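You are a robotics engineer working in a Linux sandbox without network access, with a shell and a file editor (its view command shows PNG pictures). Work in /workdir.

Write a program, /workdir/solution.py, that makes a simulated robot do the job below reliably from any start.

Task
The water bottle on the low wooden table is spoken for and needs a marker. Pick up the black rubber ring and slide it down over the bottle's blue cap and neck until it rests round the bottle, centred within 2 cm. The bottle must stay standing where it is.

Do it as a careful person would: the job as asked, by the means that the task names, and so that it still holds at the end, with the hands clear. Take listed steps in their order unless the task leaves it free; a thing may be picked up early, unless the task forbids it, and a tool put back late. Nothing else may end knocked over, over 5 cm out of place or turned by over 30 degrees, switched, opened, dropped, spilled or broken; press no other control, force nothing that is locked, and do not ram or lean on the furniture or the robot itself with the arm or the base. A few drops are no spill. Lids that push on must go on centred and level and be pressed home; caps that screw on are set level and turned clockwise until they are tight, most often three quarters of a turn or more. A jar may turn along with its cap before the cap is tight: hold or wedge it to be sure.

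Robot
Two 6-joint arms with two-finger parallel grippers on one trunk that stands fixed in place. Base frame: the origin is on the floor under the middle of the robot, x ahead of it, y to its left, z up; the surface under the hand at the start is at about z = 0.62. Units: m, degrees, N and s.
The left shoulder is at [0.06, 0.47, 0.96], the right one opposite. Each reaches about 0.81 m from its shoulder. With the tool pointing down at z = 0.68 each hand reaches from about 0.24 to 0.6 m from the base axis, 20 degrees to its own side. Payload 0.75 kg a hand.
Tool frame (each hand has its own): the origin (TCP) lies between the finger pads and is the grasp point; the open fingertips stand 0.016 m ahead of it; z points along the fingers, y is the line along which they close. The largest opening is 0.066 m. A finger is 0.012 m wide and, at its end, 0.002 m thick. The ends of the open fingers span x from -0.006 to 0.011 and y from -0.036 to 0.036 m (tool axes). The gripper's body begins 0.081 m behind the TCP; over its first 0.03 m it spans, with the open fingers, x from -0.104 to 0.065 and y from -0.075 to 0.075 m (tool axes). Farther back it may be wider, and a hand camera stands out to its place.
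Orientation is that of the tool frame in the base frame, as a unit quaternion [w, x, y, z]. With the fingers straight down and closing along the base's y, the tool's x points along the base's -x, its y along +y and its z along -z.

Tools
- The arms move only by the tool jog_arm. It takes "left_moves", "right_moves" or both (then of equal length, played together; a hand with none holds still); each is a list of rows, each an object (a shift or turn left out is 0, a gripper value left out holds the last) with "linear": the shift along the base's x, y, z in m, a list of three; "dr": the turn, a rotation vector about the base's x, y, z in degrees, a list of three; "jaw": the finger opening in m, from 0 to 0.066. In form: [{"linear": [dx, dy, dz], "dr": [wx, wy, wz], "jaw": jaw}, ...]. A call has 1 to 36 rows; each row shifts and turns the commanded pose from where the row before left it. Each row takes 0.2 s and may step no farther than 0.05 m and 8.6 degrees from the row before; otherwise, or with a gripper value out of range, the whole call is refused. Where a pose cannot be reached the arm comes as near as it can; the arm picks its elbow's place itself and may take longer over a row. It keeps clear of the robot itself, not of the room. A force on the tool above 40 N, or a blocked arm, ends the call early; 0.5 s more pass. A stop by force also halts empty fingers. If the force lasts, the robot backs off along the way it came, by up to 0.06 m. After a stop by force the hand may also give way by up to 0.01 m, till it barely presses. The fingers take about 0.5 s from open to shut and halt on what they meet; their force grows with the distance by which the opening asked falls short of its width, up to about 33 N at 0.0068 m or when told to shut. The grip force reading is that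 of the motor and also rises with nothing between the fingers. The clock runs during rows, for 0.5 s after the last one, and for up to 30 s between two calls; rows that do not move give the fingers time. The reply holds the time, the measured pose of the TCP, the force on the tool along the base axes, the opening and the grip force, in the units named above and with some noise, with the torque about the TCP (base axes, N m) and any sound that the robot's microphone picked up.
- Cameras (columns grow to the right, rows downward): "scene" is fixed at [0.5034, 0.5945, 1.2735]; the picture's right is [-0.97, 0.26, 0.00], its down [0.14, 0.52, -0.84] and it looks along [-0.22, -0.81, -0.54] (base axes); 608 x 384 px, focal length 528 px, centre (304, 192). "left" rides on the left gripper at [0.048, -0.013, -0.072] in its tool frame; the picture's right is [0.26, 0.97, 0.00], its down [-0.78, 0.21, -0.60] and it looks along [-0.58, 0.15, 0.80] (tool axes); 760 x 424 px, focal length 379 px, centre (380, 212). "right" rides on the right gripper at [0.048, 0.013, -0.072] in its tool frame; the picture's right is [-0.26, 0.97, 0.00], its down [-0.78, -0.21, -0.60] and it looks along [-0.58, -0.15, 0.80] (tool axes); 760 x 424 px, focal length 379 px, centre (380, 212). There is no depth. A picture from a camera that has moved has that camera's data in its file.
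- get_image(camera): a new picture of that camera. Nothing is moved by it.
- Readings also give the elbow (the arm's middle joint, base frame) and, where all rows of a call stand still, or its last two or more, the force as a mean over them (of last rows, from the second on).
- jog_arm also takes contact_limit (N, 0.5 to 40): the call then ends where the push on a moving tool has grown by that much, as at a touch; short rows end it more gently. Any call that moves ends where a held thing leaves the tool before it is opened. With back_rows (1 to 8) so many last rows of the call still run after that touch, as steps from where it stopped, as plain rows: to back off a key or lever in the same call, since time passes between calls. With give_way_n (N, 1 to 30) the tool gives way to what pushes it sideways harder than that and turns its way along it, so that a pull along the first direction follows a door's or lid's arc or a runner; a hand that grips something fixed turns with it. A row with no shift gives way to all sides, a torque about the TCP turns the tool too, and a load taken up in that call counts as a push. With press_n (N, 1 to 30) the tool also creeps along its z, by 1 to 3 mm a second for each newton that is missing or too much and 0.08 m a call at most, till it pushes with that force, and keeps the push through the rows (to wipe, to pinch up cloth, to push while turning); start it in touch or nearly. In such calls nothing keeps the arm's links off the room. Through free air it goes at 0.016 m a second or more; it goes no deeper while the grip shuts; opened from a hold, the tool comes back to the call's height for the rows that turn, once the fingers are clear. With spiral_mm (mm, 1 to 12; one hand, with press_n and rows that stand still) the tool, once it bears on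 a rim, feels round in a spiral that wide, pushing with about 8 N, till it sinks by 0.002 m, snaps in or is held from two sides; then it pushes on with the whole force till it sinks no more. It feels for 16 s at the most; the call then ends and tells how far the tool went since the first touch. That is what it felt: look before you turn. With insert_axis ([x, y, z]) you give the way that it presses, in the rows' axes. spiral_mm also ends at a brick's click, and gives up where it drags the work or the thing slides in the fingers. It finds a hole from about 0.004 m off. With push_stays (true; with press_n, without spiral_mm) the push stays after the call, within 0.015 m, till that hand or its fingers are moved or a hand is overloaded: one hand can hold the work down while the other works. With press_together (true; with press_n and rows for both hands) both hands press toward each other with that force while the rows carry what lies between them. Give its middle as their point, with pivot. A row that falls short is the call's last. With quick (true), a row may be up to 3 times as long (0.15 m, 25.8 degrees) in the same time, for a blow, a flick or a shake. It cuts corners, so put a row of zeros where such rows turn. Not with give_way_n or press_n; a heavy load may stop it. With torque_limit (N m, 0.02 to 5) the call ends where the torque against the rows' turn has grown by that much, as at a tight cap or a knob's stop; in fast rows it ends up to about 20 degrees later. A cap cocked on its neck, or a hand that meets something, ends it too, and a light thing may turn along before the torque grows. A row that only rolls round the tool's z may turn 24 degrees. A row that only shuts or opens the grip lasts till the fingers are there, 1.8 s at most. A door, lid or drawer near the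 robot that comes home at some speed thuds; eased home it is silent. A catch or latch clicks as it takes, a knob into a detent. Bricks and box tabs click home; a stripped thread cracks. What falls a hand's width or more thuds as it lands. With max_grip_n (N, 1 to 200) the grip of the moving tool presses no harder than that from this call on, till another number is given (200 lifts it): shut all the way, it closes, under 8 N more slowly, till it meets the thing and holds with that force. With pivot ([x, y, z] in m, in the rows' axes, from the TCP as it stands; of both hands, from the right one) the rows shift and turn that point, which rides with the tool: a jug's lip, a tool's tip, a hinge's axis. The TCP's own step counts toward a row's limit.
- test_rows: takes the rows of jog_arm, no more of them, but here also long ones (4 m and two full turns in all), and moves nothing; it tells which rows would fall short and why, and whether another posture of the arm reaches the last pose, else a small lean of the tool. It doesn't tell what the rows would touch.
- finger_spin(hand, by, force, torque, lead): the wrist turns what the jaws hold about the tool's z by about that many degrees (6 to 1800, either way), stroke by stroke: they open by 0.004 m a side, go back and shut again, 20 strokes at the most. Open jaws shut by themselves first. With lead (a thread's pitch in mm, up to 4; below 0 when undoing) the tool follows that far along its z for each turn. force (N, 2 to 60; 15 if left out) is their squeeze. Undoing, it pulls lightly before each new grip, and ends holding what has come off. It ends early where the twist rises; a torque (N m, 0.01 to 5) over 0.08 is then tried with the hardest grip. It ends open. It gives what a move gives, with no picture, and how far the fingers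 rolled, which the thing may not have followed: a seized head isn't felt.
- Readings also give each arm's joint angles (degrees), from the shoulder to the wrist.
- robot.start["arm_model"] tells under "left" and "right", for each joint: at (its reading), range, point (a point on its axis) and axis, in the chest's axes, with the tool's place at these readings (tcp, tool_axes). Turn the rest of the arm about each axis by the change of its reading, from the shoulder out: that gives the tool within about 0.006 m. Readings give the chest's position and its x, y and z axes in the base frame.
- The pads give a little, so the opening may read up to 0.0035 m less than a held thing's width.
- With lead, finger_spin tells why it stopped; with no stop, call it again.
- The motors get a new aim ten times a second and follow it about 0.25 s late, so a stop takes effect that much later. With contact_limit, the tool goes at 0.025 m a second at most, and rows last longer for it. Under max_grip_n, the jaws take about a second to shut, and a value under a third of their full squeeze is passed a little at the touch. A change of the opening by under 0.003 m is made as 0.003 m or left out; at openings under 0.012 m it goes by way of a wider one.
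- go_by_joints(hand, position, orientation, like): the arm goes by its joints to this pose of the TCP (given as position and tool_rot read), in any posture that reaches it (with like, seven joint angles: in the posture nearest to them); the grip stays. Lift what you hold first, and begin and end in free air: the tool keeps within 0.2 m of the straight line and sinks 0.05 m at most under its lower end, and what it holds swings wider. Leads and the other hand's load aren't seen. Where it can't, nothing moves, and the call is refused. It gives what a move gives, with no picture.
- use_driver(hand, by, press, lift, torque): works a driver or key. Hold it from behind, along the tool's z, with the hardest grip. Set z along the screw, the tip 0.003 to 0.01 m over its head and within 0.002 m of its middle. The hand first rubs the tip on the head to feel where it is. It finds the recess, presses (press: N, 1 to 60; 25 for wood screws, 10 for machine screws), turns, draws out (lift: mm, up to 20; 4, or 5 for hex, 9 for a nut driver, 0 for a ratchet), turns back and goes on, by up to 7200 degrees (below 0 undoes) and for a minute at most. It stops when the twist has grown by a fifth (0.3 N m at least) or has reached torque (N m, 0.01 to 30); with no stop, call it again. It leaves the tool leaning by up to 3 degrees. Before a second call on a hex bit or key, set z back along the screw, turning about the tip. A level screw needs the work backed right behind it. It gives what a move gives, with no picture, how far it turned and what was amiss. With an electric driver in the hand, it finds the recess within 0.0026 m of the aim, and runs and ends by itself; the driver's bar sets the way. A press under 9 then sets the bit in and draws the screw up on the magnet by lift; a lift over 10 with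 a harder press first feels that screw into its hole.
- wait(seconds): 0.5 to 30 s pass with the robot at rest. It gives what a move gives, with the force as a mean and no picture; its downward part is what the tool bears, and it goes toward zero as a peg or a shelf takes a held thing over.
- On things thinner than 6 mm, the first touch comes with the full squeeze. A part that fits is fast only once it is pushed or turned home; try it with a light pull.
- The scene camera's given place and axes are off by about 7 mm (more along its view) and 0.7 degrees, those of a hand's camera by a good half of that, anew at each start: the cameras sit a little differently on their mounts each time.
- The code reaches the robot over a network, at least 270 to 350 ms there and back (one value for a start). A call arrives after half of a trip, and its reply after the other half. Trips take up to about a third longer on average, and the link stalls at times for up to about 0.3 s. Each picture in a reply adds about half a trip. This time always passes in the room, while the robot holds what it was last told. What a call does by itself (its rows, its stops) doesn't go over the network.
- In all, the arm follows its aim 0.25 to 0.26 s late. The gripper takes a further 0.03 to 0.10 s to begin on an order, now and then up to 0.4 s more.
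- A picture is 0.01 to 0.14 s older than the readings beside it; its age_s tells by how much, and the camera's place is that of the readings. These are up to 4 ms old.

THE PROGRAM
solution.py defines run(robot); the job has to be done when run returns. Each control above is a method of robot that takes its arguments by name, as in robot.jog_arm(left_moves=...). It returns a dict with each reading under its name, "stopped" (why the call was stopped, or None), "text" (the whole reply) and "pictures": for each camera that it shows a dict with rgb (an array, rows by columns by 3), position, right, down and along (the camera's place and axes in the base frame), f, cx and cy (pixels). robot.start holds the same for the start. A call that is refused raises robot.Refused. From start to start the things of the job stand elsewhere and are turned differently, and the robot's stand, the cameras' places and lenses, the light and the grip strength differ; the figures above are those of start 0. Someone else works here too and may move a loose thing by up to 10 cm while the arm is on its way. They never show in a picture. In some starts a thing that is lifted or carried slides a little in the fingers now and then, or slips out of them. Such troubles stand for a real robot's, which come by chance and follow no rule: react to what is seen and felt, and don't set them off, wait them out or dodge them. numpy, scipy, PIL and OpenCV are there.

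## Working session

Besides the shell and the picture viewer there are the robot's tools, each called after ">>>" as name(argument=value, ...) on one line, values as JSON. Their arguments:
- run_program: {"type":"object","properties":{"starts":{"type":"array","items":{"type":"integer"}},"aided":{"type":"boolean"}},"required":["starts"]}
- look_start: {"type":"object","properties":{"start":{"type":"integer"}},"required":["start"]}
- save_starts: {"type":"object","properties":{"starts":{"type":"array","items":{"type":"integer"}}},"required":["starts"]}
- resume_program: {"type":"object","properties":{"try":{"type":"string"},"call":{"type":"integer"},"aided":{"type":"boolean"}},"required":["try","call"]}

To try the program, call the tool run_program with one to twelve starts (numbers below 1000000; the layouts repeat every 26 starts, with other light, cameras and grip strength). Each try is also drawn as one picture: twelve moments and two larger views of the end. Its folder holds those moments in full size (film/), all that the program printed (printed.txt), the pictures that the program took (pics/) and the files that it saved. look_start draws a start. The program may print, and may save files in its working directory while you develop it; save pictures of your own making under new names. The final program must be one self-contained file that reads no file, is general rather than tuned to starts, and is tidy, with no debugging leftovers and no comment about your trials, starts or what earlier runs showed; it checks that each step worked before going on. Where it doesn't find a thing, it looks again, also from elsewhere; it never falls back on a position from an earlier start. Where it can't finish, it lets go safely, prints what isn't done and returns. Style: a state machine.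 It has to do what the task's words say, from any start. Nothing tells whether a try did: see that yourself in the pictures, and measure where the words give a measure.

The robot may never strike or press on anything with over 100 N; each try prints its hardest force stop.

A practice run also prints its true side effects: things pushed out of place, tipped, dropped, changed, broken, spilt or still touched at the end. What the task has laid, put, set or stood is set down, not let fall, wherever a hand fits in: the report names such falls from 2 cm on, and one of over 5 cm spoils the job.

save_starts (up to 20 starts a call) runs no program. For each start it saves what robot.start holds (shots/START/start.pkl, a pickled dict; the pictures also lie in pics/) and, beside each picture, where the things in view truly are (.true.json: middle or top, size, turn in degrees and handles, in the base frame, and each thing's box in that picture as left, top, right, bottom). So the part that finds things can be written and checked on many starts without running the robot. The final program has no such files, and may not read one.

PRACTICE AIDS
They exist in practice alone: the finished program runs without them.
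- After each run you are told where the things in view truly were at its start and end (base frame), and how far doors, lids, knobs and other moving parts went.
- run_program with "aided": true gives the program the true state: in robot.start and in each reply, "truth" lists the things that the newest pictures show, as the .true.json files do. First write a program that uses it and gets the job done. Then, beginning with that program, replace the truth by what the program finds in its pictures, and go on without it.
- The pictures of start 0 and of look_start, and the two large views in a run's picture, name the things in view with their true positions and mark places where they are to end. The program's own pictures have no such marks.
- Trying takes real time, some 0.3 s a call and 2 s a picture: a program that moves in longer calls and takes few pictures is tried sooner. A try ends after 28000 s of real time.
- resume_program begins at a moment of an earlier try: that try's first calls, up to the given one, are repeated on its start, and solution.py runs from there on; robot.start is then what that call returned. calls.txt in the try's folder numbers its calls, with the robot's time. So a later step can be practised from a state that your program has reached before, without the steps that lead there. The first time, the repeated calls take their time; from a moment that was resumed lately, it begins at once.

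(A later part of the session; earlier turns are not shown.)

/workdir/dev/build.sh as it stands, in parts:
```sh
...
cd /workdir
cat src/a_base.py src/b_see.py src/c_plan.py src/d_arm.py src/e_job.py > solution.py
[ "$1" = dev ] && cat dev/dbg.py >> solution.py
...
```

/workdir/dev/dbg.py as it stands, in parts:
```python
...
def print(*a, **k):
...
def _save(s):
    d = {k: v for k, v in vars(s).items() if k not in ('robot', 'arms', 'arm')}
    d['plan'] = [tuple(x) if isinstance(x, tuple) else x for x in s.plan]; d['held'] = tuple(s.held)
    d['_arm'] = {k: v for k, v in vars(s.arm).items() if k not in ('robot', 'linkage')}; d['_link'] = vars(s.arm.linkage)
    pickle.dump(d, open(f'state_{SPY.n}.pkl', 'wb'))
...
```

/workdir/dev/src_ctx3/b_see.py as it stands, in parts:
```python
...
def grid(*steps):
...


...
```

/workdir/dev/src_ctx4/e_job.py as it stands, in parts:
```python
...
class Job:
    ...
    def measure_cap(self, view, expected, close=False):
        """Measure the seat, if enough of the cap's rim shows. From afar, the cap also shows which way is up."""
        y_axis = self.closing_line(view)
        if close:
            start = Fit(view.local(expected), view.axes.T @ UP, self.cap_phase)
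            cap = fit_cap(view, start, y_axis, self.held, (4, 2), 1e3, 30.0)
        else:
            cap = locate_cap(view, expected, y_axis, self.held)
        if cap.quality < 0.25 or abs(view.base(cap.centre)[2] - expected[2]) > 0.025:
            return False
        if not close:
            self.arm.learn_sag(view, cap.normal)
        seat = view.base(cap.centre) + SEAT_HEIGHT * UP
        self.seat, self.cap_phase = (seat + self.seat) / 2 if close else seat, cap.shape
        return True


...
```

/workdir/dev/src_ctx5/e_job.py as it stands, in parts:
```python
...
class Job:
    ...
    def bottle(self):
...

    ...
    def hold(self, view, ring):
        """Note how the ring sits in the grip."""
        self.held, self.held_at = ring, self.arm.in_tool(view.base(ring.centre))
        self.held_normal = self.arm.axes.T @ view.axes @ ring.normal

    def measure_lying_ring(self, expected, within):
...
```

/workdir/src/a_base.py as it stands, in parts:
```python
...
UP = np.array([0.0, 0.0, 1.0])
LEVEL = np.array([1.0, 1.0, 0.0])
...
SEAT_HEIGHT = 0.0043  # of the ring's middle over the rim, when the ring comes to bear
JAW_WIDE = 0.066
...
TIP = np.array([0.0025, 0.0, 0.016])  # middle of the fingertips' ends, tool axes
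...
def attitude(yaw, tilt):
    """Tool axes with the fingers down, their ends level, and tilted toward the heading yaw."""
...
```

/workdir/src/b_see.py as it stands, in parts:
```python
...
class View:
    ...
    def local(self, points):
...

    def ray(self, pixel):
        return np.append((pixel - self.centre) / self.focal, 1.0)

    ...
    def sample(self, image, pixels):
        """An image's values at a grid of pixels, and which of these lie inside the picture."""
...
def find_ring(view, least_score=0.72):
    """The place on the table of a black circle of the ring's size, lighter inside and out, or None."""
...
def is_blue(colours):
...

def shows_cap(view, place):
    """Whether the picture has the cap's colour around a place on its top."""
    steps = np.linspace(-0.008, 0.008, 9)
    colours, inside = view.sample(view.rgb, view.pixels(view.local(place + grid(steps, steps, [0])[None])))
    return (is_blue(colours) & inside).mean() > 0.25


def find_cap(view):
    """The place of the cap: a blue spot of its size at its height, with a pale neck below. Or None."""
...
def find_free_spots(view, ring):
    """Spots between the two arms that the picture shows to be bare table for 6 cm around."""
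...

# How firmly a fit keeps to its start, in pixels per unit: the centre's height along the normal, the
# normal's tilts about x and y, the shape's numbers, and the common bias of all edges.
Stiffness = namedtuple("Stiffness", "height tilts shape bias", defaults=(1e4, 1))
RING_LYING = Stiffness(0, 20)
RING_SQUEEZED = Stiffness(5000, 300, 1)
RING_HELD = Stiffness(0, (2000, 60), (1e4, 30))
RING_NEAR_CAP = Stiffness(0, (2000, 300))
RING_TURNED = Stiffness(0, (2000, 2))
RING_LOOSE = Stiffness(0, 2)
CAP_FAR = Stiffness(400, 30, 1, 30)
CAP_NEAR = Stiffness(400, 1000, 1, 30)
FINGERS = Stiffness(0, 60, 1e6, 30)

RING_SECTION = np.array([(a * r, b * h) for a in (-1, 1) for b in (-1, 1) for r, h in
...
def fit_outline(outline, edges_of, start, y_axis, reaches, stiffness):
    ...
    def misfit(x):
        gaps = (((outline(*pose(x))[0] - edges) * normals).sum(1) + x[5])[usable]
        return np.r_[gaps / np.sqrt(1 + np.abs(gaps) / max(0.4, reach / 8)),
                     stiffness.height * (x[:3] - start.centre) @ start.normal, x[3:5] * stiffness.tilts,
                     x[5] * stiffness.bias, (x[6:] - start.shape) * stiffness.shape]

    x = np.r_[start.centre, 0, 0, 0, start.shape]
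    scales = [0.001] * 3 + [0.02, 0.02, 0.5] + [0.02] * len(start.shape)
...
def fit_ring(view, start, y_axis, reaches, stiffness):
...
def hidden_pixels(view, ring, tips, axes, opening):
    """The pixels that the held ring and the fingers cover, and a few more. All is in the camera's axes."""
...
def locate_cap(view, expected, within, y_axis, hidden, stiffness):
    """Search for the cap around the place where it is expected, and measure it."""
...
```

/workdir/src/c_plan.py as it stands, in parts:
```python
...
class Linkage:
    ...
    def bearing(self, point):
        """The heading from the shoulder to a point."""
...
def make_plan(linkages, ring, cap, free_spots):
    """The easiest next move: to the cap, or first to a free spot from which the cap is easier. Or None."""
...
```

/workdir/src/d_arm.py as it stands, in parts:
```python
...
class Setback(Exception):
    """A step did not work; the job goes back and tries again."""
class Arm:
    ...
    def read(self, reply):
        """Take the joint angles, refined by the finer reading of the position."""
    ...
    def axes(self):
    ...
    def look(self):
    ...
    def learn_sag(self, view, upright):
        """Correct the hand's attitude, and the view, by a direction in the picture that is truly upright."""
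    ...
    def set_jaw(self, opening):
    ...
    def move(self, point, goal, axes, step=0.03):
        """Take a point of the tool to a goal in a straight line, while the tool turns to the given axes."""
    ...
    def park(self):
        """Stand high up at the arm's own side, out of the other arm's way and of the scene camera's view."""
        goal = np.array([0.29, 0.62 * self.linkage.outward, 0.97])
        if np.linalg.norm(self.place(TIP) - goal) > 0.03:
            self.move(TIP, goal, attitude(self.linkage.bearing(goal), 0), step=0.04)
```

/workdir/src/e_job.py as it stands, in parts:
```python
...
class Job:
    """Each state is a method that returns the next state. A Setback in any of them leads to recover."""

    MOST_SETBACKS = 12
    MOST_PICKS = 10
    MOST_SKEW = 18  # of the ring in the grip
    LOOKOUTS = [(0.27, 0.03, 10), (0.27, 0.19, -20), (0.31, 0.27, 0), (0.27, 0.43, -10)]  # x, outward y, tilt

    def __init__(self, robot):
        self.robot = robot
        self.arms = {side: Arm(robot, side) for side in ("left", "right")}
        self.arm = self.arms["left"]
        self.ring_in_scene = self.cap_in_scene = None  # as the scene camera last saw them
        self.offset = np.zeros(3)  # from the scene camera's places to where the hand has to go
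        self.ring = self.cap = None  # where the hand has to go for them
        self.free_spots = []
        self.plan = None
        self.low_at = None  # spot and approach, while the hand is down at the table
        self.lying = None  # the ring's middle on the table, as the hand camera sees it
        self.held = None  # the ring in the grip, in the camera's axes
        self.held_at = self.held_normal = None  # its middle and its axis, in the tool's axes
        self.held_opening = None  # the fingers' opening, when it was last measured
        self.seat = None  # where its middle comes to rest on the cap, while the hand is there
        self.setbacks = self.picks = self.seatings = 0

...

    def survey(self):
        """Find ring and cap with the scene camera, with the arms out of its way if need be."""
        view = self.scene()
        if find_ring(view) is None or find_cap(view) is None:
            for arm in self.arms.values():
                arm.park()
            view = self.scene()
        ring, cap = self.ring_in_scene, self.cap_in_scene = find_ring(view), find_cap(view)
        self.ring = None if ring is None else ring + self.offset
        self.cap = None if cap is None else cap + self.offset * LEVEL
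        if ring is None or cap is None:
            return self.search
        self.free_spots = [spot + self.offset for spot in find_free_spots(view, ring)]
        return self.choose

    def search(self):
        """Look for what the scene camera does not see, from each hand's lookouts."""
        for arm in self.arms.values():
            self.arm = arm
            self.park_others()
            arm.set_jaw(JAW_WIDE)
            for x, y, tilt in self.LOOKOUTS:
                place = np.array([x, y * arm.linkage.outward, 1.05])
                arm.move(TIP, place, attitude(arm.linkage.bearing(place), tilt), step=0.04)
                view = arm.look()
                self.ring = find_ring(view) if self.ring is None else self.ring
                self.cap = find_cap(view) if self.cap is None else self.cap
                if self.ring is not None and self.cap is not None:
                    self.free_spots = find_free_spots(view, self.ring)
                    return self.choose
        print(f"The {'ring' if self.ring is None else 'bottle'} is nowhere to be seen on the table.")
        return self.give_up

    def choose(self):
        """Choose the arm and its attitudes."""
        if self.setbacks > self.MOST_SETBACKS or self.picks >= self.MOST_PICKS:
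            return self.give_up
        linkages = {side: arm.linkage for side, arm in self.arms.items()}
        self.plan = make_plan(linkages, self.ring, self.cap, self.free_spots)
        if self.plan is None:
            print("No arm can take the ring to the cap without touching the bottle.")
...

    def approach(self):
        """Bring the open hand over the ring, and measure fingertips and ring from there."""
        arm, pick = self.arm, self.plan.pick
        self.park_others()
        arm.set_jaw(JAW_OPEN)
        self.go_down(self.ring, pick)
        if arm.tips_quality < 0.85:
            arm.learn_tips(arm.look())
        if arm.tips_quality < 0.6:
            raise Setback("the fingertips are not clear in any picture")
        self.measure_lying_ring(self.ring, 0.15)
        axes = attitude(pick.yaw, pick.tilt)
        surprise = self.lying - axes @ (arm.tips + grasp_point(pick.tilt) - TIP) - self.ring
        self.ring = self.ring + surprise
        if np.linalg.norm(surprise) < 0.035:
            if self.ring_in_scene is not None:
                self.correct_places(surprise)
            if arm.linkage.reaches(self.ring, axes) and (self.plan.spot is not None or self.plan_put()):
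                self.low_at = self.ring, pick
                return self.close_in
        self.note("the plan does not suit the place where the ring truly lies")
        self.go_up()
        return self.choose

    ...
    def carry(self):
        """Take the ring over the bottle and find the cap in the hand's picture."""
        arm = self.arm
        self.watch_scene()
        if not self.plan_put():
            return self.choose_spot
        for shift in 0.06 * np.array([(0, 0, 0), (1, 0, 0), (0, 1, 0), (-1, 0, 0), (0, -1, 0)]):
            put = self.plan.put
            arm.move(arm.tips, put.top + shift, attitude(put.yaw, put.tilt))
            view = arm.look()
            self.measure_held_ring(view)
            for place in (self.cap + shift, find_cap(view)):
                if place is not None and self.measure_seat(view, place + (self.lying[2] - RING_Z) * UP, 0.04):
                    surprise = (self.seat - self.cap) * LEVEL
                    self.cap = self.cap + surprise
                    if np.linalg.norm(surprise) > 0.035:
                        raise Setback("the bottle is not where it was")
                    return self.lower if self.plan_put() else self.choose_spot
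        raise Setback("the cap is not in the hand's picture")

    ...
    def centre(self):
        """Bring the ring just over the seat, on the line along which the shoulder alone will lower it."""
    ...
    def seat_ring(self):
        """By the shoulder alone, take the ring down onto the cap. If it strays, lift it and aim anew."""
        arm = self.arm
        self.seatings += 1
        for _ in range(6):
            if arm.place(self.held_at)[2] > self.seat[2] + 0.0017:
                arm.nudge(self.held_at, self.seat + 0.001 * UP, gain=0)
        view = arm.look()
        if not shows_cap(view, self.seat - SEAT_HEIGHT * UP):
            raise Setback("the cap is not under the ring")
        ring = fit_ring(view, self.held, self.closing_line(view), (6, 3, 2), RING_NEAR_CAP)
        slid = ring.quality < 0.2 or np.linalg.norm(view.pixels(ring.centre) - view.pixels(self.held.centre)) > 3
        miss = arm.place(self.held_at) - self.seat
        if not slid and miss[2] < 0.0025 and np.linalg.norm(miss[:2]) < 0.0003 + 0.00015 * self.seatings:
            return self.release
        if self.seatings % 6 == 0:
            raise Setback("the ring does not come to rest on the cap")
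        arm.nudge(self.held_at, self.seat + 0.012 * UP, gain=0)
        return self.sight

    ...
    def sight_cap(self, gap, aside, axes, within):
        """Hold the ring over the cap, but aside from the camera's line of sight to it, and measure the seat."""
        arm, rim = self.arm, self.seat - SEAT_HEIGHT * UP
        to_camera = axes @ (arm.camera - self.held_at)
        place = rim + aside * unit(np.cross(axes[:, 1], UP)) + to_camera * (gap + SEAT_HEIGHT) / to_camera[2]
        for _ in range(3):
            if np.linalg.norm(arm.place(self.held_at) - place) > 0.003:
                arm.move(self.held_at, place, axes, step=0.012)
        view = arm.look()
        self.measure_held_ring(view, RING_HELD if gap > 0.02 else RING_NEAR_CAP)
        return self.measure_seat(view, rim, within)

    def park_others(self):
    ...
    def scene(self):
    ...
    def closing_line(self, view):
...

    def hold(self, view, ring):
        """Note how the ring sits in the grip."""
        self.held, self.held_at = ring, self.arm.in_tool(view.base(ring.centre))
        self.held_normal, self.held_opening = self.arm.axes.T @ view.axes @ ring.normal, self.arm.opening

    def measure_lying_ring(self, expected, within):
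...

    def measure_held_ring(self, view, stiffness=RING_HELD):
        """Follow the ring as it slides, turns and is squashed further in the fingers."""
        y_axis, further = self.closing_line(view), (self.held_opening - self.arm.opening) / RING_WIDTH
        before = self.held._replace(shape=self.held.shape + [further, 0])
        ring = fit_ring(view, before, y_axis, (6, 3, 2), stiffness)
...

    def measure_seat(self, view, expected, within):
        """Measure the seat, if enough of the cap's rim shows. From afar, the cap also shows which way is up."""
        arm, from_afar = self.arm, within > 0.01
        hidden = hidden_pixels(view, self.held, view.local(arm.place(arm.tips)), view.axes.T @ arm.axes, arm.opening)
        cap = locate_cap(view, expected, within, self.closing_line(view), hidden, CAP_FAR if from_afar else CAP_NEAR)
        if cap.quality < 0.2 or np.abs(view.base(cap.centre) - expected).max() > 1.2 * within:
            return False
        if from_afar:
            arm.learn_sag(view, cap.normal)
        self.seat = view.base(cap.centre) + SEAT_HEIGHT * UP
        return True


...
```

```bash
cd /workdir; for r in runs/02[89]* runs/030* runs/031* runs/032* runs/039*; do grep -h "^   plan" $r/log.txt 2>/dev/null | head -3 | sed -E "s/.*plan \[(.*)\] \[(.*)\] Plan\(cost=np.float64\(([0-9]+\.[0-9]).*side='(.).*pick=.*tilt=np.float64\(([-0-9.]+)\).*spot=(None|array).*/\3 \4 t\5 \6 | \1 | \2/" | sed "s|^|$(basename $r) |"; done | sed 's/  */ /g' | sort -k2 -n -r | head -40; cat dev/tplan.py
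```

```text
039_start83 19.3 r t37.5 None | 350.64 -124.63 623.72 | 435.58 121.04 845. 
039_start83 18.8 r t37.5 None | 359.27 -125.31 622.94 | 435.27 120.89 845. 
039_start83 17.4 r t35.0 None | 370.5 -126. 622.5 | 434.87 120.88 845. 
032_start6 12.1 l t-2.5 None | 472.5 145.5 622.5 | 393.06 168.96 845. 
030_start15 10.7 r t30.0 array | 504. -45. 622.5 | 397.87 298.79 845. 
030_start3 9.9 r t17.5 array | 256.5 -241.5 622.5 | 448.56 124.3 845. 
029_start3 9.9 r t17.5 array | 256.5 -241.5 622.5 | 448.56 124.3 845. 
039_start31 9.3 r t22.5 array | 373.5 -148.5 622.5 | 453.49 108.95 845. 
031_start25 8.5 r t25.0 array | 561. -133.5 622.5 | 298.7 157.73 845. 
030_start10 8.5 r t12.5 array | 432. -120. 622.5 | 485.77 62.36 845. 
029_start10 8.5 r t12.5 array | 432. -120. 622.5 | 485.77 62.36 845. 
031_start19 8.0 r t27.5 None | 414.11 -30.45 624.61 | 350.8 124.79 845. 
032_start19 7.9 r t25.0 None | 426. -6. 622.5 | 331.88 122.01 845. 
031_start19 7.9 r t25.0 None | 426. -6. 622.5 | 331.88 122.01 845. 
032_start17 7.5 r t7.5 array | 400.5 -142.5 622.5 | 504.89 55.87 845. 
031_start17 7.5 r t7.5 array | 400.5 -142.5 622.5 | 504.89 55.87 845. 
039_start135 7.4 r t17.5 array | 394.5 -144. 622.5 | 474.29 115.54 845. 
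030_start16 7.3 r t0.0 array | 393. -168. 622.5 | 439.68 88.93 845. 
029_start2 6.9 l t-30.0 None | 345. 4.5 622.5 | 365.67 -103.33 845. 
032_start22 6.7 l t-25.0 None | 389.82 53.72 620.24 | 489.75 10.55 845. 
031_start22 6.7 l t-25.0 None | 389.79 53.92 620.28 | 489.73 10.75 845. 
031_start21 6.5 r t-27.5 None | 396. -43.5 622.5 | 456.71 -107.4 845. 
032_start22 6.2 l t-20.0 None | 364.5 51. 622.5 | 464.44 7.83 845. 
031_start22 6.2 l t-20.0 None | 364.5 51. 622.5 | 464.44 7.83 845. 
029_start0 6.1 l t22.5 None | 359.64 -7.74 621.67 | 514.11 11.82 845. 
031_start24 5.9 r t15.0 array | 359.08 -70.36 621.21 | 412.1 368.32 845. 
029_start8 5.6 r t5.0 array | 346.5 -87. 622.5 | 270.59 234.56 845. 
039_start57 5.5 r t15.0 array | 376.5 -133.5 622.5 | 459.79 122.94 845. 
031_start24 5.5 r t10.0 array | 369. -79.5 622.5 | 420.41 360.73 845. 
032_start1 5.4 l t22.5 None | 366. -43.5 622.5 | 532.71 72.5 845. 
029_start0 5.2 l t20.0 None | 355.5 -3. 622.5 | 506.93 13.53 845. 
039_start109 5.1 r t7.5 array | 385.5 -145.5 622.5 | 468.94 106.83 845. 
032_start5 5.0 r t7.5 array | 376.5 -138. 622.5 | 457.92 116.57 845. 
028_start5 4.9 r t5.0 array | 376.5 -138. 622.5 | 457.92 116.57 845. 
032_start12 3.5 l t2.5 None | 406.5 67.5 622.5 | 328.13 163.61 845. 
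030_start12 3.5 l t2.5 None | 406.5 67.5 622.5 | 328.13 163.61 845. 
030_start10 3.0 l t17.5 None | 371.08 -13.05 617.96 | 499.83 67.36 845. 
032_start17 2.9 l t17.5 None | 354.29 -9.5 621.08 | 508.2 55.37 845. 
031_start17 2.9 l t17.5 None | 355.71 -10.93 621.03 | 508.12 55.44 845. 
030_start4 2.7 l t-17.5 None | 295.5 94.5 622.5 | 268.2 174.07 845. 
import pickle,json,time
exec(open('src/a_base.py').read()); exec(open('src/b_see.py').read()); exec(open('src/c_plan.py').read())
np.set_printoptions(precision=3,suppress=True,linewidth=200)
for s in range(26):
    st=pickle.load(open(f'shots/{s}/start.pkl','rb'))
    th={t['name']:np.array(t['centre']) for t in json.load(open(f'shots/{s}/pics/000_scene.true.json'))['things']}
    r,b=th['rubber sealing ring'],th['water bottle']; b[2]=CAP_Z
    L={k:Linkage(st,k) for k in ('left','right')}
    spots=find_free_spots(View(st['pictures']['scene']),r)
    t=time.time(); p=make_plan(L,r,b,spots); t=time.time()-t
    if p is None: print(s,None); continue
    l=L[p.side]; ax=attitude(p.pick.yaw,p.pick.tilt); hov=r+ax@HOVER
    m=pose_margins(l,np.array([r,hov]+[hov+f*(p.pick.top-hov) for f in (.25,.5,.75,1)]),ax,b)
    print(f'{s:2d} {t:.1f}s cost {p.cost:.1f} {p.side:5s} pick c{p.pick.cost:.1f} swing {p.pick.yaw-l.bearing(r):.0f} tilt {p.pick.tilt} off {np.linalg.norm((p.pick.top-hov)[:2]):.2f} ease {m[0].min():.2f} clr',(m[1]*1000).round(),f'plate {m[2].min():.2f} put c{p.put.cost:.1f} swing {p.put.yaw-l.bearing(b if p.spot is None else p.spot):.0f}',p.spot,r[:2],b[:2])
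```

```bash
cd /workdir; cp -r src dev/src_ctx6; python3 - <<'E'
import re
def sub(f,a,b):
    s=open(f).read(); assert s.count(a)==1,(f,a,s.count(a)); open(f,'w').write(s.replace(a,b))
f='src/b_see.py'
sub(f,'''# How firmly a fit keeps to its start, in pixels per unit: the centre's height along the normal, the
# normal's tilts about x and y, the shape's numbers, and the common bias of all edges.
Stiffness = namedtuple("Stiffness", "height tilts shape bias", defaults=(1e4, 1))
RING_LYING = Stiffness(0, 20)
RING_SQUEEZED = Stiffness(5000, 300, 1)
RING_HELD = Stiffness(0, (2000, 60), (1e4, 30))
RING_NEAR_CAP = Stiffness(0, (2000, 300))
RING_TURNED = Stiffness(0, (2000, 2))
RING_LOOSE = Stiffness(0, 2)
CAP_FAR = Stiffness(400, 30, 1, 30)
CAP_NEAR = Stiffness(400, 1000, 1, 30)
FINGERS = Stiffness(0, 60, 1e6, 30)
''','''# How firmly a fit keeps to its start, in pixels per unit: the normal's tilts about x and y, the shape's
# numbers, the centre's height along the normal, its depth in the picture, and the common bias of all edges.
Stiffness = namedtuple("Stiffness", "tilts shape height depth bias", defaults=(1e4, 0, 0, 1))
RING_LYING = Stiffness(tilts=20)
RING_SQUEEZED = Stiffness(tilts=300, shape=1, height=5000)
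RING_HELD = Stiffness(tilts=(2000, 20), shape=(1, 30), depth=1e5)
RING_SLID = Stiffness(tilts=(2000, 2))
RING_LOOSE = Stiffness(tilts=2)
CAP_FAR = Stiffness(tilts=30, shape=1, height=400, bias=30)
CAP_NEAR = Stiffness(tilts=1000, shape=1, height=400, bias=30)
FINGERS = Stiffness(tilts=60, shape=1e6, bias=30)
''')
sub(f,'''                     stiffness.height * (x[:3] - start.centre) @ start.normal, x[3:5] * stiffness.tilts,
                     x[5] * stiffness.bias, (x[6:] - start.shape) * stiffness.shape]
''','''                     stiffness.height * (x[:3] - start.centre) @ start.normal,
                     stiffness.depth * (x[2] - start.centre[2]), stiffness.tilts * x[3:5],
                     stiffness.bias * x[5], stiffness.shape * (x[6:] - start.shape)]
'''.replace('stiffness.tilts * x[3:5]','x[3:5] * stiffness.tilts').replace('stiffness.shape * (x[6:] - start.shape)','(x[6:] - start.shape) * stiffness.shape'))
sub(f,'''def shows_cap(view, place):
    """Whether the picture has the cap's colour around a place on its top."""
    steps = np.linspace(-0.008, 0.008, 9)
    colours, inside = view.sample(view.rgb, view.pixels(view.local(place + grid(steps, steps, [0])[None])))
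    return (is_blue(colours) & inside).mean() > 0.25
''','''def shows_cap(view, place, hidden):
    """Whether the picture has the cap's colour around a place on its top, as far as that is not hidden."""
    steps = np.linspace(-0.009, 0.009, 13)
    pixels = view.pixels(view.local(place + grid(steps, steps, [0])[None]))
    colours, inside = view.sample(view.rgb, pixels)
    seen = inside & (view.sample(hidden, pixels)[0] < 0.5)
    return (is_blue(colours) & seen).sum() >= 0.4 * seen.sum()
''')
sub(f,'''    def ray(self, pixel):''','''    def pixel_distance(self, a, b):
        return np.linalg.norm(self.pixels(a) - self.pixels(b))

    def ray(self, pixel):''')
f='src/d_arm.py'
sub(f,'goal = np.array([0.29, 0.62 * self.linkage.outward, 0.97])','goal = np.array([0.33, 0.84 * self.linkage.outward, 0.97])')
f='src/e_job.py'
sub(f,'''        self.held_opening = None  # the fingers' opening, when it was last measured
''','')
sub(f,'''        self.held_normal, self.held_opening = self.arm.axes.T @ view.axes @ ring.normal, self.arm.opening
''','''        self.held_normal = self.arm.axes.T @ view.axes @ ring.normal
''')
s=open(f).read()
a=s.index('    def measure_held_ring'); b=s.index('    def measure_seat')
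s=s[:a]+'''    def measure_held_ring(self, view):
        """Follow the ring in the fingers. Unless it has slid, it is as far from the camera as before."""
        before, y_axis = self.held, self.closing_line(view)
        ring = fit_ring(view, before, y_axis, (6, 3, 2), RING_HELD)
        fits = [ring] if view.pixel_distance(ring.centre, before.centre) < 2 else []
        if not fits or ring.quality < 0.6:
            turns = Rotation.from_rotvec(np.outer([0, -20, 20, -45, 45], y_axis), degrees=True)
            fits += [fit_ring(view, before._replace(normal=normal), y_axis, (20, 12, 6, 3, 2), RING_SLID)
                     for normal in turns.apply(before.normal)]
        ring = max(fits, key=lambda fit: fit.quality)
        if ring.quality < 0.3 or np.linalg.norm(ring.centre - before.centre) > 0.012:
            self.held = None
            raise Setback("the ring has left the fingers")
        self.hold(view, ring)

'''+s[b:]
a=s.index('    def survey'); b=s.index('    def approach')
s=s[:a]+'''    def survey(self):
        """Find ring and cap with the scene camera, with the arms out of its way if need be."""
        view = self.scene()
        if find_ring(view) is None or find_cap(view) is None:
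            for arm in self.arms.values():
                arm.park()
            view = self.scene()
        ring, cap = self.ring_in_scene, self.cap_in_scene = find_ring(view), find_cap(view)
        self.ring = None if ring is None else ring + self.offset
        self.cap = None if cap is None else cap + self.offset * LEVEL
        self.free_spots = [] if ring is None else [spot + self.offset for spot in find_free_spots(view, ring)]
        self.lookouts = [(arm, *lookout) for arm in self.arms.values() for lookout in self.LOOKOUTS]
        return self.choose

    def search(self):
        """From the next lookout, look for what the scene camera does not show: ring, cap or free table."""
        self.arm, x, y, tilt = self.lookouts.pop(0)
        arm, place = self.arm, np.array([x, y * self.arm.linkage.outward, 1.05])
        self.park_others()
        arm.set_jaw(JAW_WIDE)
        arm.move(TIP, place, attitude(arm.linkage.bearing(place), tilt), step=0.04)
        view = arm.look()
        self.ring = find_ring(view) if self.ring is None else self.ring
        self.cap = find_cap(view) if self.cap is None else self.cap
        if self.ring is not None:
            self.free_spots += find_free_spots(view, self.ring)
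        return self.choose

    def choose(self):
        """Choose the arm and its attitudes. While there is no easy way, look further."""
        if self.setbacks > self.MOST_SETBACKS or self.picks >= self.MOST_PICKS:
            return self.give_up
        found = self.ring is not None and self.cap is not None
        linkages = {side: arm.linkage for side, arm in self.arms.items()}
        self.plan = make_plan(linkages, self.ring, self.cap, self.free_spots) if found else None
        if self.lookouts and (self.plan is None or self.plan.cost > self.EASY_COST):
            return self.search
        if self.plan is None:
            print("No arm can take the ring to the cap without touching the bottle." if found else
                  f"The {'ring' if self.ring is None else 'bottle'} is nowhere to be seen on the table.")
            return self.give_up
        self.arm = self.arms[self.plan.side]
        return self.approach

'''+s[b:]
open(f,'w').write(s)
sub(f,'''    MOST_SKEW = 18  # of the ring in the grip
''','''    MOST_SKEW = 18  # of the ring in the grip
    EASY_COST = 14  # of a plan
''')
sub(f,'''        self.free_spots = []
        self.plan = None
''','''        self.free_spots = []
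        self.lookouts = []  # those not yet tried
        self.plan = None
''')
sub(f,'''        if not shows_cap(view, self.seat - SEAT_HEIGHT * UP):
            raise Setback("the cap is not under the ring")
        ring = fit_ring(view, self.held, self.closing_line(view), (6, 3, 2), RING_NEAR_CAP)
        slid = ring.quality < 0.2 or np.linalg.norm(view.pixels(ring.centre) - view.pixels(self.held.centre)) > 3
''','''        if not shows_cap(view, self.seat - SEAT_HEIGHT * UP, self.hidden(view)):
            raise Setback("the cap is not under the ring")
        ring = fit_ring(view, self.held, self.closing_line(view), (6, 3, 2), RING_HELD)
        slid = ring.quality < 0.2 or view.pixel_distance(ring.centre, self.held.centre) > 3
''')
sub(f,'''        self.measure_held_ring(view, RING_HELD if gap > 0.02 else RING_NEAR_CAP)
''','''        self.measure_held_ring(view)
''')
sub(f,'''        arm, from_afar = self.arm, within > 0.01
        hidden = hidden_pixels(view, self.held, view.local(arm.place(arm.tips)), view.axes.T @ arm.axes, arm.opening)
        cap = locate_cap(view, expected, within, self.closing_line(view), hidden, CAP_FAR if from_afar else CAP_NEAR)
''','''        from_afar = within > 0.01
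        stiffness = CAP_FAR if from_afar else CAP_NEAR
        cap = locate_cap(view, expected, within, self.closing_line(view), self.hidden(view), stiffness)
''')
sub(f,'''            arm.learn_sag(view, cap.normal)
''','''            self.arm.learn_sag(view, cap.normal)
''')
sub(f,'''    def hold(self, view, ring):''','''    def hidden(self, view):
        arm = self.arm
        return hidden_pixels(view, self.held, view.local(arm.place(arm.tips)), view.axes.T @ arm.axes, arm.opening)

    def hold(self, view, ring):''')
E
sed -i "s/ if k not in ('robot', 'arms', 'arm')}/ if k not in ('robot', 'arms', 'arm', 'lookouts')}/" dev/dbg.py; grep -n "Stiffness(" src/*.py; sh dev/build.sh dev; rm -f log.txt
```

```text
src/b_see.py:135:RING_LYING = Stiffness(tilts=20)
src/b_see.py:136:RING_SQUEEZED = Stiffness(tilts=300, shape=1, height=5000)
src/b_see.py:137:RING_HELD = Stiffness(tilts=(2000, 20), shape=(1, 30), depth=1e5)
src/b_see.py:138:RING_SLID = Stiffness(tilts=(2000, 2))
src/b_see.py:139:RING_LOOSE = Stiffness(tilts=2)
src/b_see.py:140:CAP_FAR = Stiffness(tilts=30, shape=1, height=400, bias=30)
src/b_see.py:141:CAP_NEAR = Stiffness(tilts=1000, shape=1, height=400, bias=30)
src/b_see.py:142:FINGERS = Stiffness(tilts=60, shape=1e6, bias=30)
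```

>>> run_program(starts=[83,109,26,27,28,29,30,32,33,34,35,36], aided=true)

```text
start 83: the program ran to its end; ended at 238 s after 139 calls; force stops 0; side effects: none; picture: runs/040_start83/film.png
truly, at the start (base frame, m): rubber sealing ring middle [0.381, -0.137, 0.623], turned -128.0 degrees; water bottle middle [0.462, 0.117, 0.733], turned 171.0 degrees; copper washer middle [0.516, -0.25, 0.622], turned 90.0 degrees
truly, at the end (base frame, m): rubber sealing ring middle [0.461, 0.119, 0.848], turned -16.0 degrees; water bottle middle [0.462, 0.117, 0.733], turned 171.0 degrees
   plan right c8.9 yaw 3 tilt 12.5 spot [ 0.37 -0.01  0.62]
   plan left c4.5 yaw -206 tilt -22.5 spot None
   RELEASE miss [0.26 0.25 0.7 ] seatings 3 q [-48.15  57.56  46.77  18.38  83.09  74.4 ]
   SEATED [-0.94  1.58 -2.59] in tool [-0.35 -1.58  2.73] normal [-4.62  7.28] q 0.70  ring[0.461, 0.119, 0.848] t17 bot[0.462, 0.117] t0
The ring rests on the cap, 2 mm off the bottle's axis and 9 degrees off level. Its hole is narrower than the cap, so it has not gone down the neck.
end 139 237.7  ring[0.461, 0.119, 0.848] t17 bot[0.462, 0.117] t0

start 109: the program ran to its end; ended at 245 s after 151 calls; force stops 0; side effects: none; picture: runs/040_start109/film.png
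truly, at the start (base frame, m): rubber sealing ring middle [0.381, -0.137, 0.623], turned -128.0 degrees; water bottle middle [0.462, 0.117, 0.733], turned 171.0 degrees
truly, at the end (base frame, m): rubber sealing ring middle [0.459, 0.116, 0.847], turned -81.0 degrees; water bottle middle [0.462, 0.117, 0.733], turned 171.0 degrees; napkin middle [0.399, 0.85, 0.622], its own corners [[0.529, 0.789, 0.621], [0.527, 0.795, 0.622], [0.521, 0.791, 0.623], [0.519, 0.787, 0.624]], 26% lying open
   plan right c5.2 yaw 45 tilt 7.5 spot [0.31 0.01 0.62]
Setback: the right arm was stopped: stopped in row 3 (right hand): the held thing left the tool; the commanded pose is now the measured one.
   plan right c6.1 yaw 2 tilt 17.5 spot [0.34 0.02 0.62]
Setback: the ring has left the fingers.
   plan right c5.1 yaw 47 tilt 10.0 spot [0.33 0.01 0.62]
   plan left c0.3 yaw -60 tilt 5.0 spot None
   RELEASE miss [ 0.1  -0.24  1.04] seatings 1 q [-39.71  51.85  53.91  -3.5   72.61   0.9 ]
   SEATED [-2.81 -1.   -3.53] in tool [ 1.67 -2.6   3.43] normal [ 12.93 -15.07] q 0.68  ring[0.459, 0.116, 0.847] t20 bot[0.462, 0.117] t0
The ring rests on the cap, 3 mm off the bottle's axis and 20 degrees off level. Its hole is narrower than the cap, so it has not gone down the neck.
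end 151 244.5  ring[0.459, 0.116, 0.847] t20 bot[0.462, 0.117] t0

start 26: the program ran to its end; ended at 241 s after 143 calls; force stops 1, the hardest at 52 N; side effects: none; picture: runs/040_start26/film.png
truly, at the start (base frame, m): rubber sealing ring middle [0.362, 0.0, 0.623], turned 124.0 degrees; water bottle middle [0.513, 0.015, 0.733], turned -29.0 degrees; copper washer middle [0.399, -0.187, 0.622], turned 45.0 degrees
truly, at the end (base frame, m): rubber sealing ring middle [0.513, 0.011, 0.847], turned 169.0 degrees; water bottle middle [0.513, 0.015, 0.733], turned -29.0 degrees
   plan left c5.3 yaw -26 tilt 22.5 spot None
Setback: the plan does not suit the place where the ring truly lies.
   plan right c8.4 yaw 86 tilt 27.5 spot None
Setback: the right arm was stopped: stopped in row 1 (right hand): the force on the tool passed its limit at 52 N (the readings are from after the stop); the commanded po
   plan left c7.0 yaw -88 tilt 25.0 spot None
   RELEASE miss [ 0.3  -0.84  0.87] seatings 4 q [-46.92  63.65  34.75   5.8   60.2   -4.5 ]
   SEATED [-1.06 -4.01 -3.31] in tool [-0.72 -3.71  3.72] normal [-14.82 -18.83] q 0.63  ring[0.513, 0.011, 0.847] t25 bot[0.513, 0.015] t0
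The ring rests on the cap, 4 mm off the bottle's axis and 25 degrees off level. Its hole is narrower than the cap, so it has not gone down the neck.
end 143 240.9  ring[0.513, 0.011, 0.847] t25 bot[0.513, 0.015] t0

start 27: the program ran to its end; ended at 124 s after 71 calls; force stops 0; side effects: none; picture: runs/040_start27/film.png
truly, at the start (base frame, m): rubber sealing ring middle [0.355, -0.058, 0.623], turned 73.0 degrees; water bottle middle [0.524, 0.057, 0.733], turned 72.0 degrees
truly, at the end (base frame, m): rubber sealing ring middle [0.522, 0.059, 0.849], turned 98.0 degrees; water bottle middle [0.524, 0.057, 0.733], turned 72.0 degrees; napkin middle [0.549, 0.8, 0.622], its own corners [[0.679, 0.739, 0.621], [0.677, 0.745, 0.622], [0.671, 0.741, 0.623], [0.669, 0.737, 0.624]], 26% lying open
   plan left c4.8 yaw -63 tilt 20.0 spot None
Setback: the plan does not suit the place where the ring truly lies.
   plan left c7.4 yaw -61 tilt 25.0 spot None
   RELEASE miss [-0.23 -0.06  0.47] seatings 1 q [-41.56  54.7   52.08  -1.39  48.4    0.1 ]
   SEATED [-1.4   1.23 -1.28] in tool [2.22 0.01 0.44] normal [10.08 -3.33] q 0.93  ring[0.522, 0.059, 0.849] t10 bot[0.524, 0.057] t0
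The ring rests on the cap, 2 mm off the bottle's axis and 11 degrees off level. Its hole is narrower than the cap, so it has not gone down the neck.
end 71 122.8  ring[0.522, 0.059, 0.849] t10 bot[0.524, 0.057] t0

start 28: the program ran to its end; ended at 208 s after 140 calls; force stops 0; side effects: none; picture: runs/040_start28/film.png
truly, at the start (base frame, m): rubber sealing ring middle [0.339, 0.007, 0.623], turned 46.0 degrees; water bottle middle [0.361, -0.1, 0.733], turned 115.0 degrees; copper washer middle [0.52, 0.11, 0.622], turned -135.0 degrees
truly, at the end (base frame, m): rubber sealing ring middle [0.364, -0.103, 0.848], turned 74.0 degrees; water bottle middle [0.361, -0.1, 0.733], turned 115.0 degrees
   plan left c6.4 yaw 62 tilt -30.0 spot None
Setback: the left arm was stopped: stopped in row 4 (left hand): the held thing left the tool; the commanded pose is now the measured one.
   RELEASE miss [ 0.28 -0.63  1.38] seatings 4 q [ -57.03   58.21   50.89  -25.28   44.61 -128.3 ]
   SEATED [ 3.31 -3.12 -0.7 ] in tool [ 2.   -3.5   2.21] normal [ 15.57 -18.04] q 0.84  ring[0.364, -0.103, 0.848] t25 bot[0.361, -0.1] t0
The ring rests on the cap, 5 mm off the bottle's axis and 25 degrees off level. Its hole is narrower than the cap, so it has not gone down the neck.
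end 140 207.5  ring[0.364, -0.103, 0.848] t25 bot[0.361, -0.1] t0

start 29: the program ran to its end; ended at 222 s after 124 calls; force stops 0; side effects: none; picture: runs/040_start29/film.png
truly, at the start (base frame, m): rubber sealing ring middle [0.256, -0.238, 0.623], turned -103.0 degrees; water bottle middle [0.446, 0.127, 0.733], turned 46.0 degrees; copper washer middle [0.349, -0.3, 0.622], turned 90.0 degrees
truly, at the end (base frame, m): rubber sealing ring middle [0.446, 0.127, 0.849], turned -73.0 degrees; water bottle middle [0.446, 0.127, 0.733], turned 46.0 degrees
   plan right c9.3 yaw 128 tilt 22.5 spot [0.31 0.03 0.62]
   plan left c0.4 yaw -108 tilt 2.5 spot None
   RELEASE miss [0.05 0.   0.61] seatings 3 q [-41.77  54.37  50.16   2.01  80.84  -2.  ]
   SEATED [ 0.38 -0.73 -0.48] in tool [-0.79 -0.32  0.41] normal [-1.05 -0.14] q 0.97  ring[0.446, 0.127, 0.849] t1 bot[0.446, 0.127] t0
The ring rests on the cap, 1 mm off the bottle's axis and 1 degrees off level. Its hole is narrower than the cap, so it has not gone down the neck.
end 124 221.4  ring[0.446, 0.127, 0.849] t1 bot[0.446, 0.127] t0

start 30: the program ran to its end; ended at 123 s after 78 calls; force stops 0; side effects: none; picture: runs/040_start30/film.png
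truly, at the start (base frame, m): rubber sealing ring middle [0.312, 0.096, 0.623], turned -128.0 degrees; water bottle middle [0.281, 0.175, 0.733], turned 70.0 degrees; copper washer middle [0.41, -0.077, 0.622], turned 90.0 degrees
truly, at the end (base frame, m): rubber sealing ring middle [0.281, 0.176, 0.849], turned -142.0 degrees; water bottle middle [0.281, 0.175, 0.733], turned 70.0 degrees
   plan left c2.7 yaw -41 tilt -17.5 spot None
   RELEASE miss [ 0.37 -0.4   1.69] seatings 3 q [-53.42  40.1   79.47   1.89  84.41  -3.  ]
   SEATED [ 0.16  0.79 -0.57] in tool [0.23 0.61 0.74] normal [4.89 3.8 ] q 0.69  ring[0.281, 0.176, 0.849] t6 bot[0.281, 0.175] t0
The ring rests on the cap, 1 mm off the bottle's axis and 6 degrees off level. Its hole is narrower than the cap, so it has not gone down the neck.
end 78 122.6  ring[0.281, 0.176, 0.849] t6 bot[0.281, 0.175] t0

start 32: the program ran to its end; ended at 144 s after 87 calls; force stops 0; side effects: none; picture: runs/040_start32/film.png
truly, at the start (base frame, m): rubber sealing ring middle [0.474, 0.153, 0.623], turned 143.0 degrees; water bottle middle [0.397, 0.176, 0.733], turned 6.0 degrees; copper washer middle [0.46, -0.129, 0.622], turned 90.0 degrees
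truly, at the end (base frame, m): rubber sealing ring middle [0.398, 0.175, 0.848], turned 98.0 degrees; water bottle middle [0.397, 0.176, 0.733], turned 6.0 degrees; napkin middle [0.399, 0.85, 0.622], its own corners [[0.529, 0.79, 0.621], [0.527, 0.796, 0.622], [0.521, 0.791, 0.623], [0.518, 0.787, 0.624]], 26% lying open
   plan left c12.3 yaw 9 tilt -2.5 spot None
   RELEASE miss [-0.39 -0.31  0.84] seatings 3 q [-41.22  40.17  75.66  -0.61  68.45   0.  ]
   SEATED [ 0.45 -1.37 -1.35] in tool [-1.38 -0.75  1.19] normal [-9.61 -2.87] q 0.82  ring[0.398, 0.175, 0.848] t11 bot[0.397, 0.176] t0
The ring rests on the cap, 1 mm off the bottle's axis and 10 degrees off level. Its hole is narrower than the cap, so it has not gone down the neck.
end 87 142.9  ring[0.398, 0.175, 0.848] t11 bot[0.397, 0.176] t0

start 33: the program ran to its end; ended at 122 s after 68 calls; force stops 0; side effects: none; picture: runs/040_start33/film.png
truly, at the start (base frame, m): rubber sealing ring middle [0.418, 0.02, 0.623], turned -10.0 degrees; water bottle middle [0.319, 0.191, 0.733], turned -60.0 degrees
truly, at the end (base frame, m): rubber sealing ring middle [0.32, 0.193, 0.848], turned 148.0 degrees; water bottle middle [0.319, 0.191, 0.733], turned -60.0 degrees
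   plan left c1.1 yaw -52 tilt 10.0 spot None
Setback: the plan does not suit the place where the ring truly lies.
   plan left c3.3 yaw -202 tilt -22.5 spot None
   RELEASE miss [0.26 0.04 1.39] seatings 1 q [-47.83  42.35  75.81   0.99  85.57  -0.9 ]
   SEATED [ 1.31  1.66 -1.61] in tool [-0.36  2.1   1.58] normal [2.52 8.44] q 0.74  ring[0.32, 0.193, 0.848] t10 bot[0.319, 0.191] t0
The ring rests on the cap, 2 mm off the bottle's axis and 9 degrees off level. Its hole is narrower than the cap, so it has not gone down the neck.
end 68 121.6  ring[0.32, 0.193, 0.848] t10 bot[0.319, 0.191] t0

start 34: the program ran to its end; ended at 232 s after 147 calls; force stops 1, the hardest at 40 N; side effects: none; picture: runs/040_start34/film.png
truly, at the start (base frame, m): rubber sealing ring middle [0.347, -0.076, 0.623], turned -61.0 degrees; water bottle middle [0.273, 0.249, 0.733], turned -76.0 degrees; copper washer middle [0.41, -0.186, 0.622], turned 90.0 degrees
truly, at the end (base frame, m): rubber sealing ring middle [0.273, 0.249, 0.849], turned -16.0 degrees; water bottle middle [0.273, 0.249, 0.733], turned -76.0 degrees; napkin middle [0.349, 0.8, 0.622], its own corners [[0.479, 0.74, 0.621], [0.477, 0.746, 0.622], [0.471, 0.741, 0.623], [0.468, 0.737, 0.624]], 26% lying open
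   plan right c5.2 yaw 53 tilt 12.5 spot [0.31 0.03 0.62]
   plan left c0.2 yaw -46 tilt -2.5 spot None
Setback: the left arm was stopped: stopped in row 2 (left hand): the force on the tool passed its limit at 40 N (the readings are from after the stop); the commanded pose
   plan left c0.4 yaw -32 tilt -2.5 spot None
   RELEASE miss [0.31 0.03 1.  ] seatings 3 q [-47.1   17.62 111.39  -0.3   53.89 -14.1 ]
   SEATED [ 0.26  0.39 -1.24] in tool [-0.15  0.44  1.24] normal [-0.52 -0.25] q 0.83  ring[0.273, 0.249, 0.849] t1 bot[0.273, 0.249] t0
The ring rests on the cap, 0 mm off the bottle's axis and 1 degrees off level. Its hole is narrower than the cap, so it has not gone down the neck.
end 147 231.4  ring[0.273, 0.249, 0.849] t1 bot[0.273, 0.249] t0

start 35: the program ran to its end; ended at 101 s after 63 calls; force stops 0; side effects: none; picture: runs/040_start35/film.png
truly, at the start (base frame, m): rubber sealing ring middle [0.35, 0.002, 0.623], turned 135.0 degrees; water bottle middle [0.4, 0.184, 0.733], turned -10.0 degrees; copper washer middle [0.332, -0.2, 0.622], turned 90.0 degrees
truly, at the end (base frame, m): rubber sealing ring middle [0.4, 0.183, 0.848], turned 154.0 degrees; water bottle middle [0.4, 0.184, 0.733], turned -10.0 degrees; napkin middle [0.349, 0.9, 0.622], its own corners [[0.479, 0.839, 0.621], [0.477, 0.845, 0.622], [0.471, 0.841, 0.623], [0.469, 0.837, 0.624]], 26% lying open
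   plan left c0.7 yaw -59 tilt 7.5 spot None
   RELEASE miss [-0.2   0.15  0.43] seatings 1 q [-39.4   35.34  84.06   1.5   58.98  -2.1 ]
   SEATED [-0.59 -1.28 -0.99] in tool [-0.21 -1.37  1.02] normal [-2.55 -4.84] q 0.99  ring[0.4, 0.183, 0.848] t6 bot[0.4, 0.184] t0
The ring rests on the cap, 1 mm off the bottle's axis and 5 degrees off level. Its hole is narrower than the cap, so it has not gone down the neck.
end 63 100.8  ring[0.4, 0.183, 0.848] t6 bot[0.4, 0.184] t0

start 36: the program ran to its end; ended at 212 s after 117 calls; force stops 0; side effects: none; picture: runs/040_start36/film.png
truly, at the start (base frame, m): rubber sealing ring middle [0.446, -0.115, 0.623], turned 89.0 degrees; water bottle middle [0.498, 0.064, 0.733], turned 103.0 degrees
truly, at the end (base frame, m): rubber sealing ring middle [0.499, 0.063, 0.849], turned 138.0 degrees; water bottle middle [0.498, 0.064, 0.733], turned 103.0 degrees
   plan right c14.5 yaw -2 tilt 32.5 spot None
   plan right c14.5 yaw -2 tilt 32.5 spot None
   plan right c6.9 yaw 43 tilt 10.0 spot [0.33 0.01 0.62]
   plan left c2.1 yaw -74 tilt 15.0 spot None
   RELEASE miss [ 0.1  -0.31  0.75] seatings 2 q [-44.74  58.74  42.85   5.12  65.06  -4.  ]
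   SEATED [ 0.57 -1.14 -0.9 ] in tool [-0.97 -0.48  1.12] normal [-5.19 -2.22] q 0.96  ring[0.499, 0.063, 0.849] t6 bot[0.498, 0.064] t0
The ring rests on the cap, 1 mm off the bottle's axis and 6 degrees off level. Its hole is narrower than the cap, so it has not gone down the neck.
end 117 211.7  ring[0.499, 0.063, 0.849] t6 bot[0.498, 0.064] t0
```

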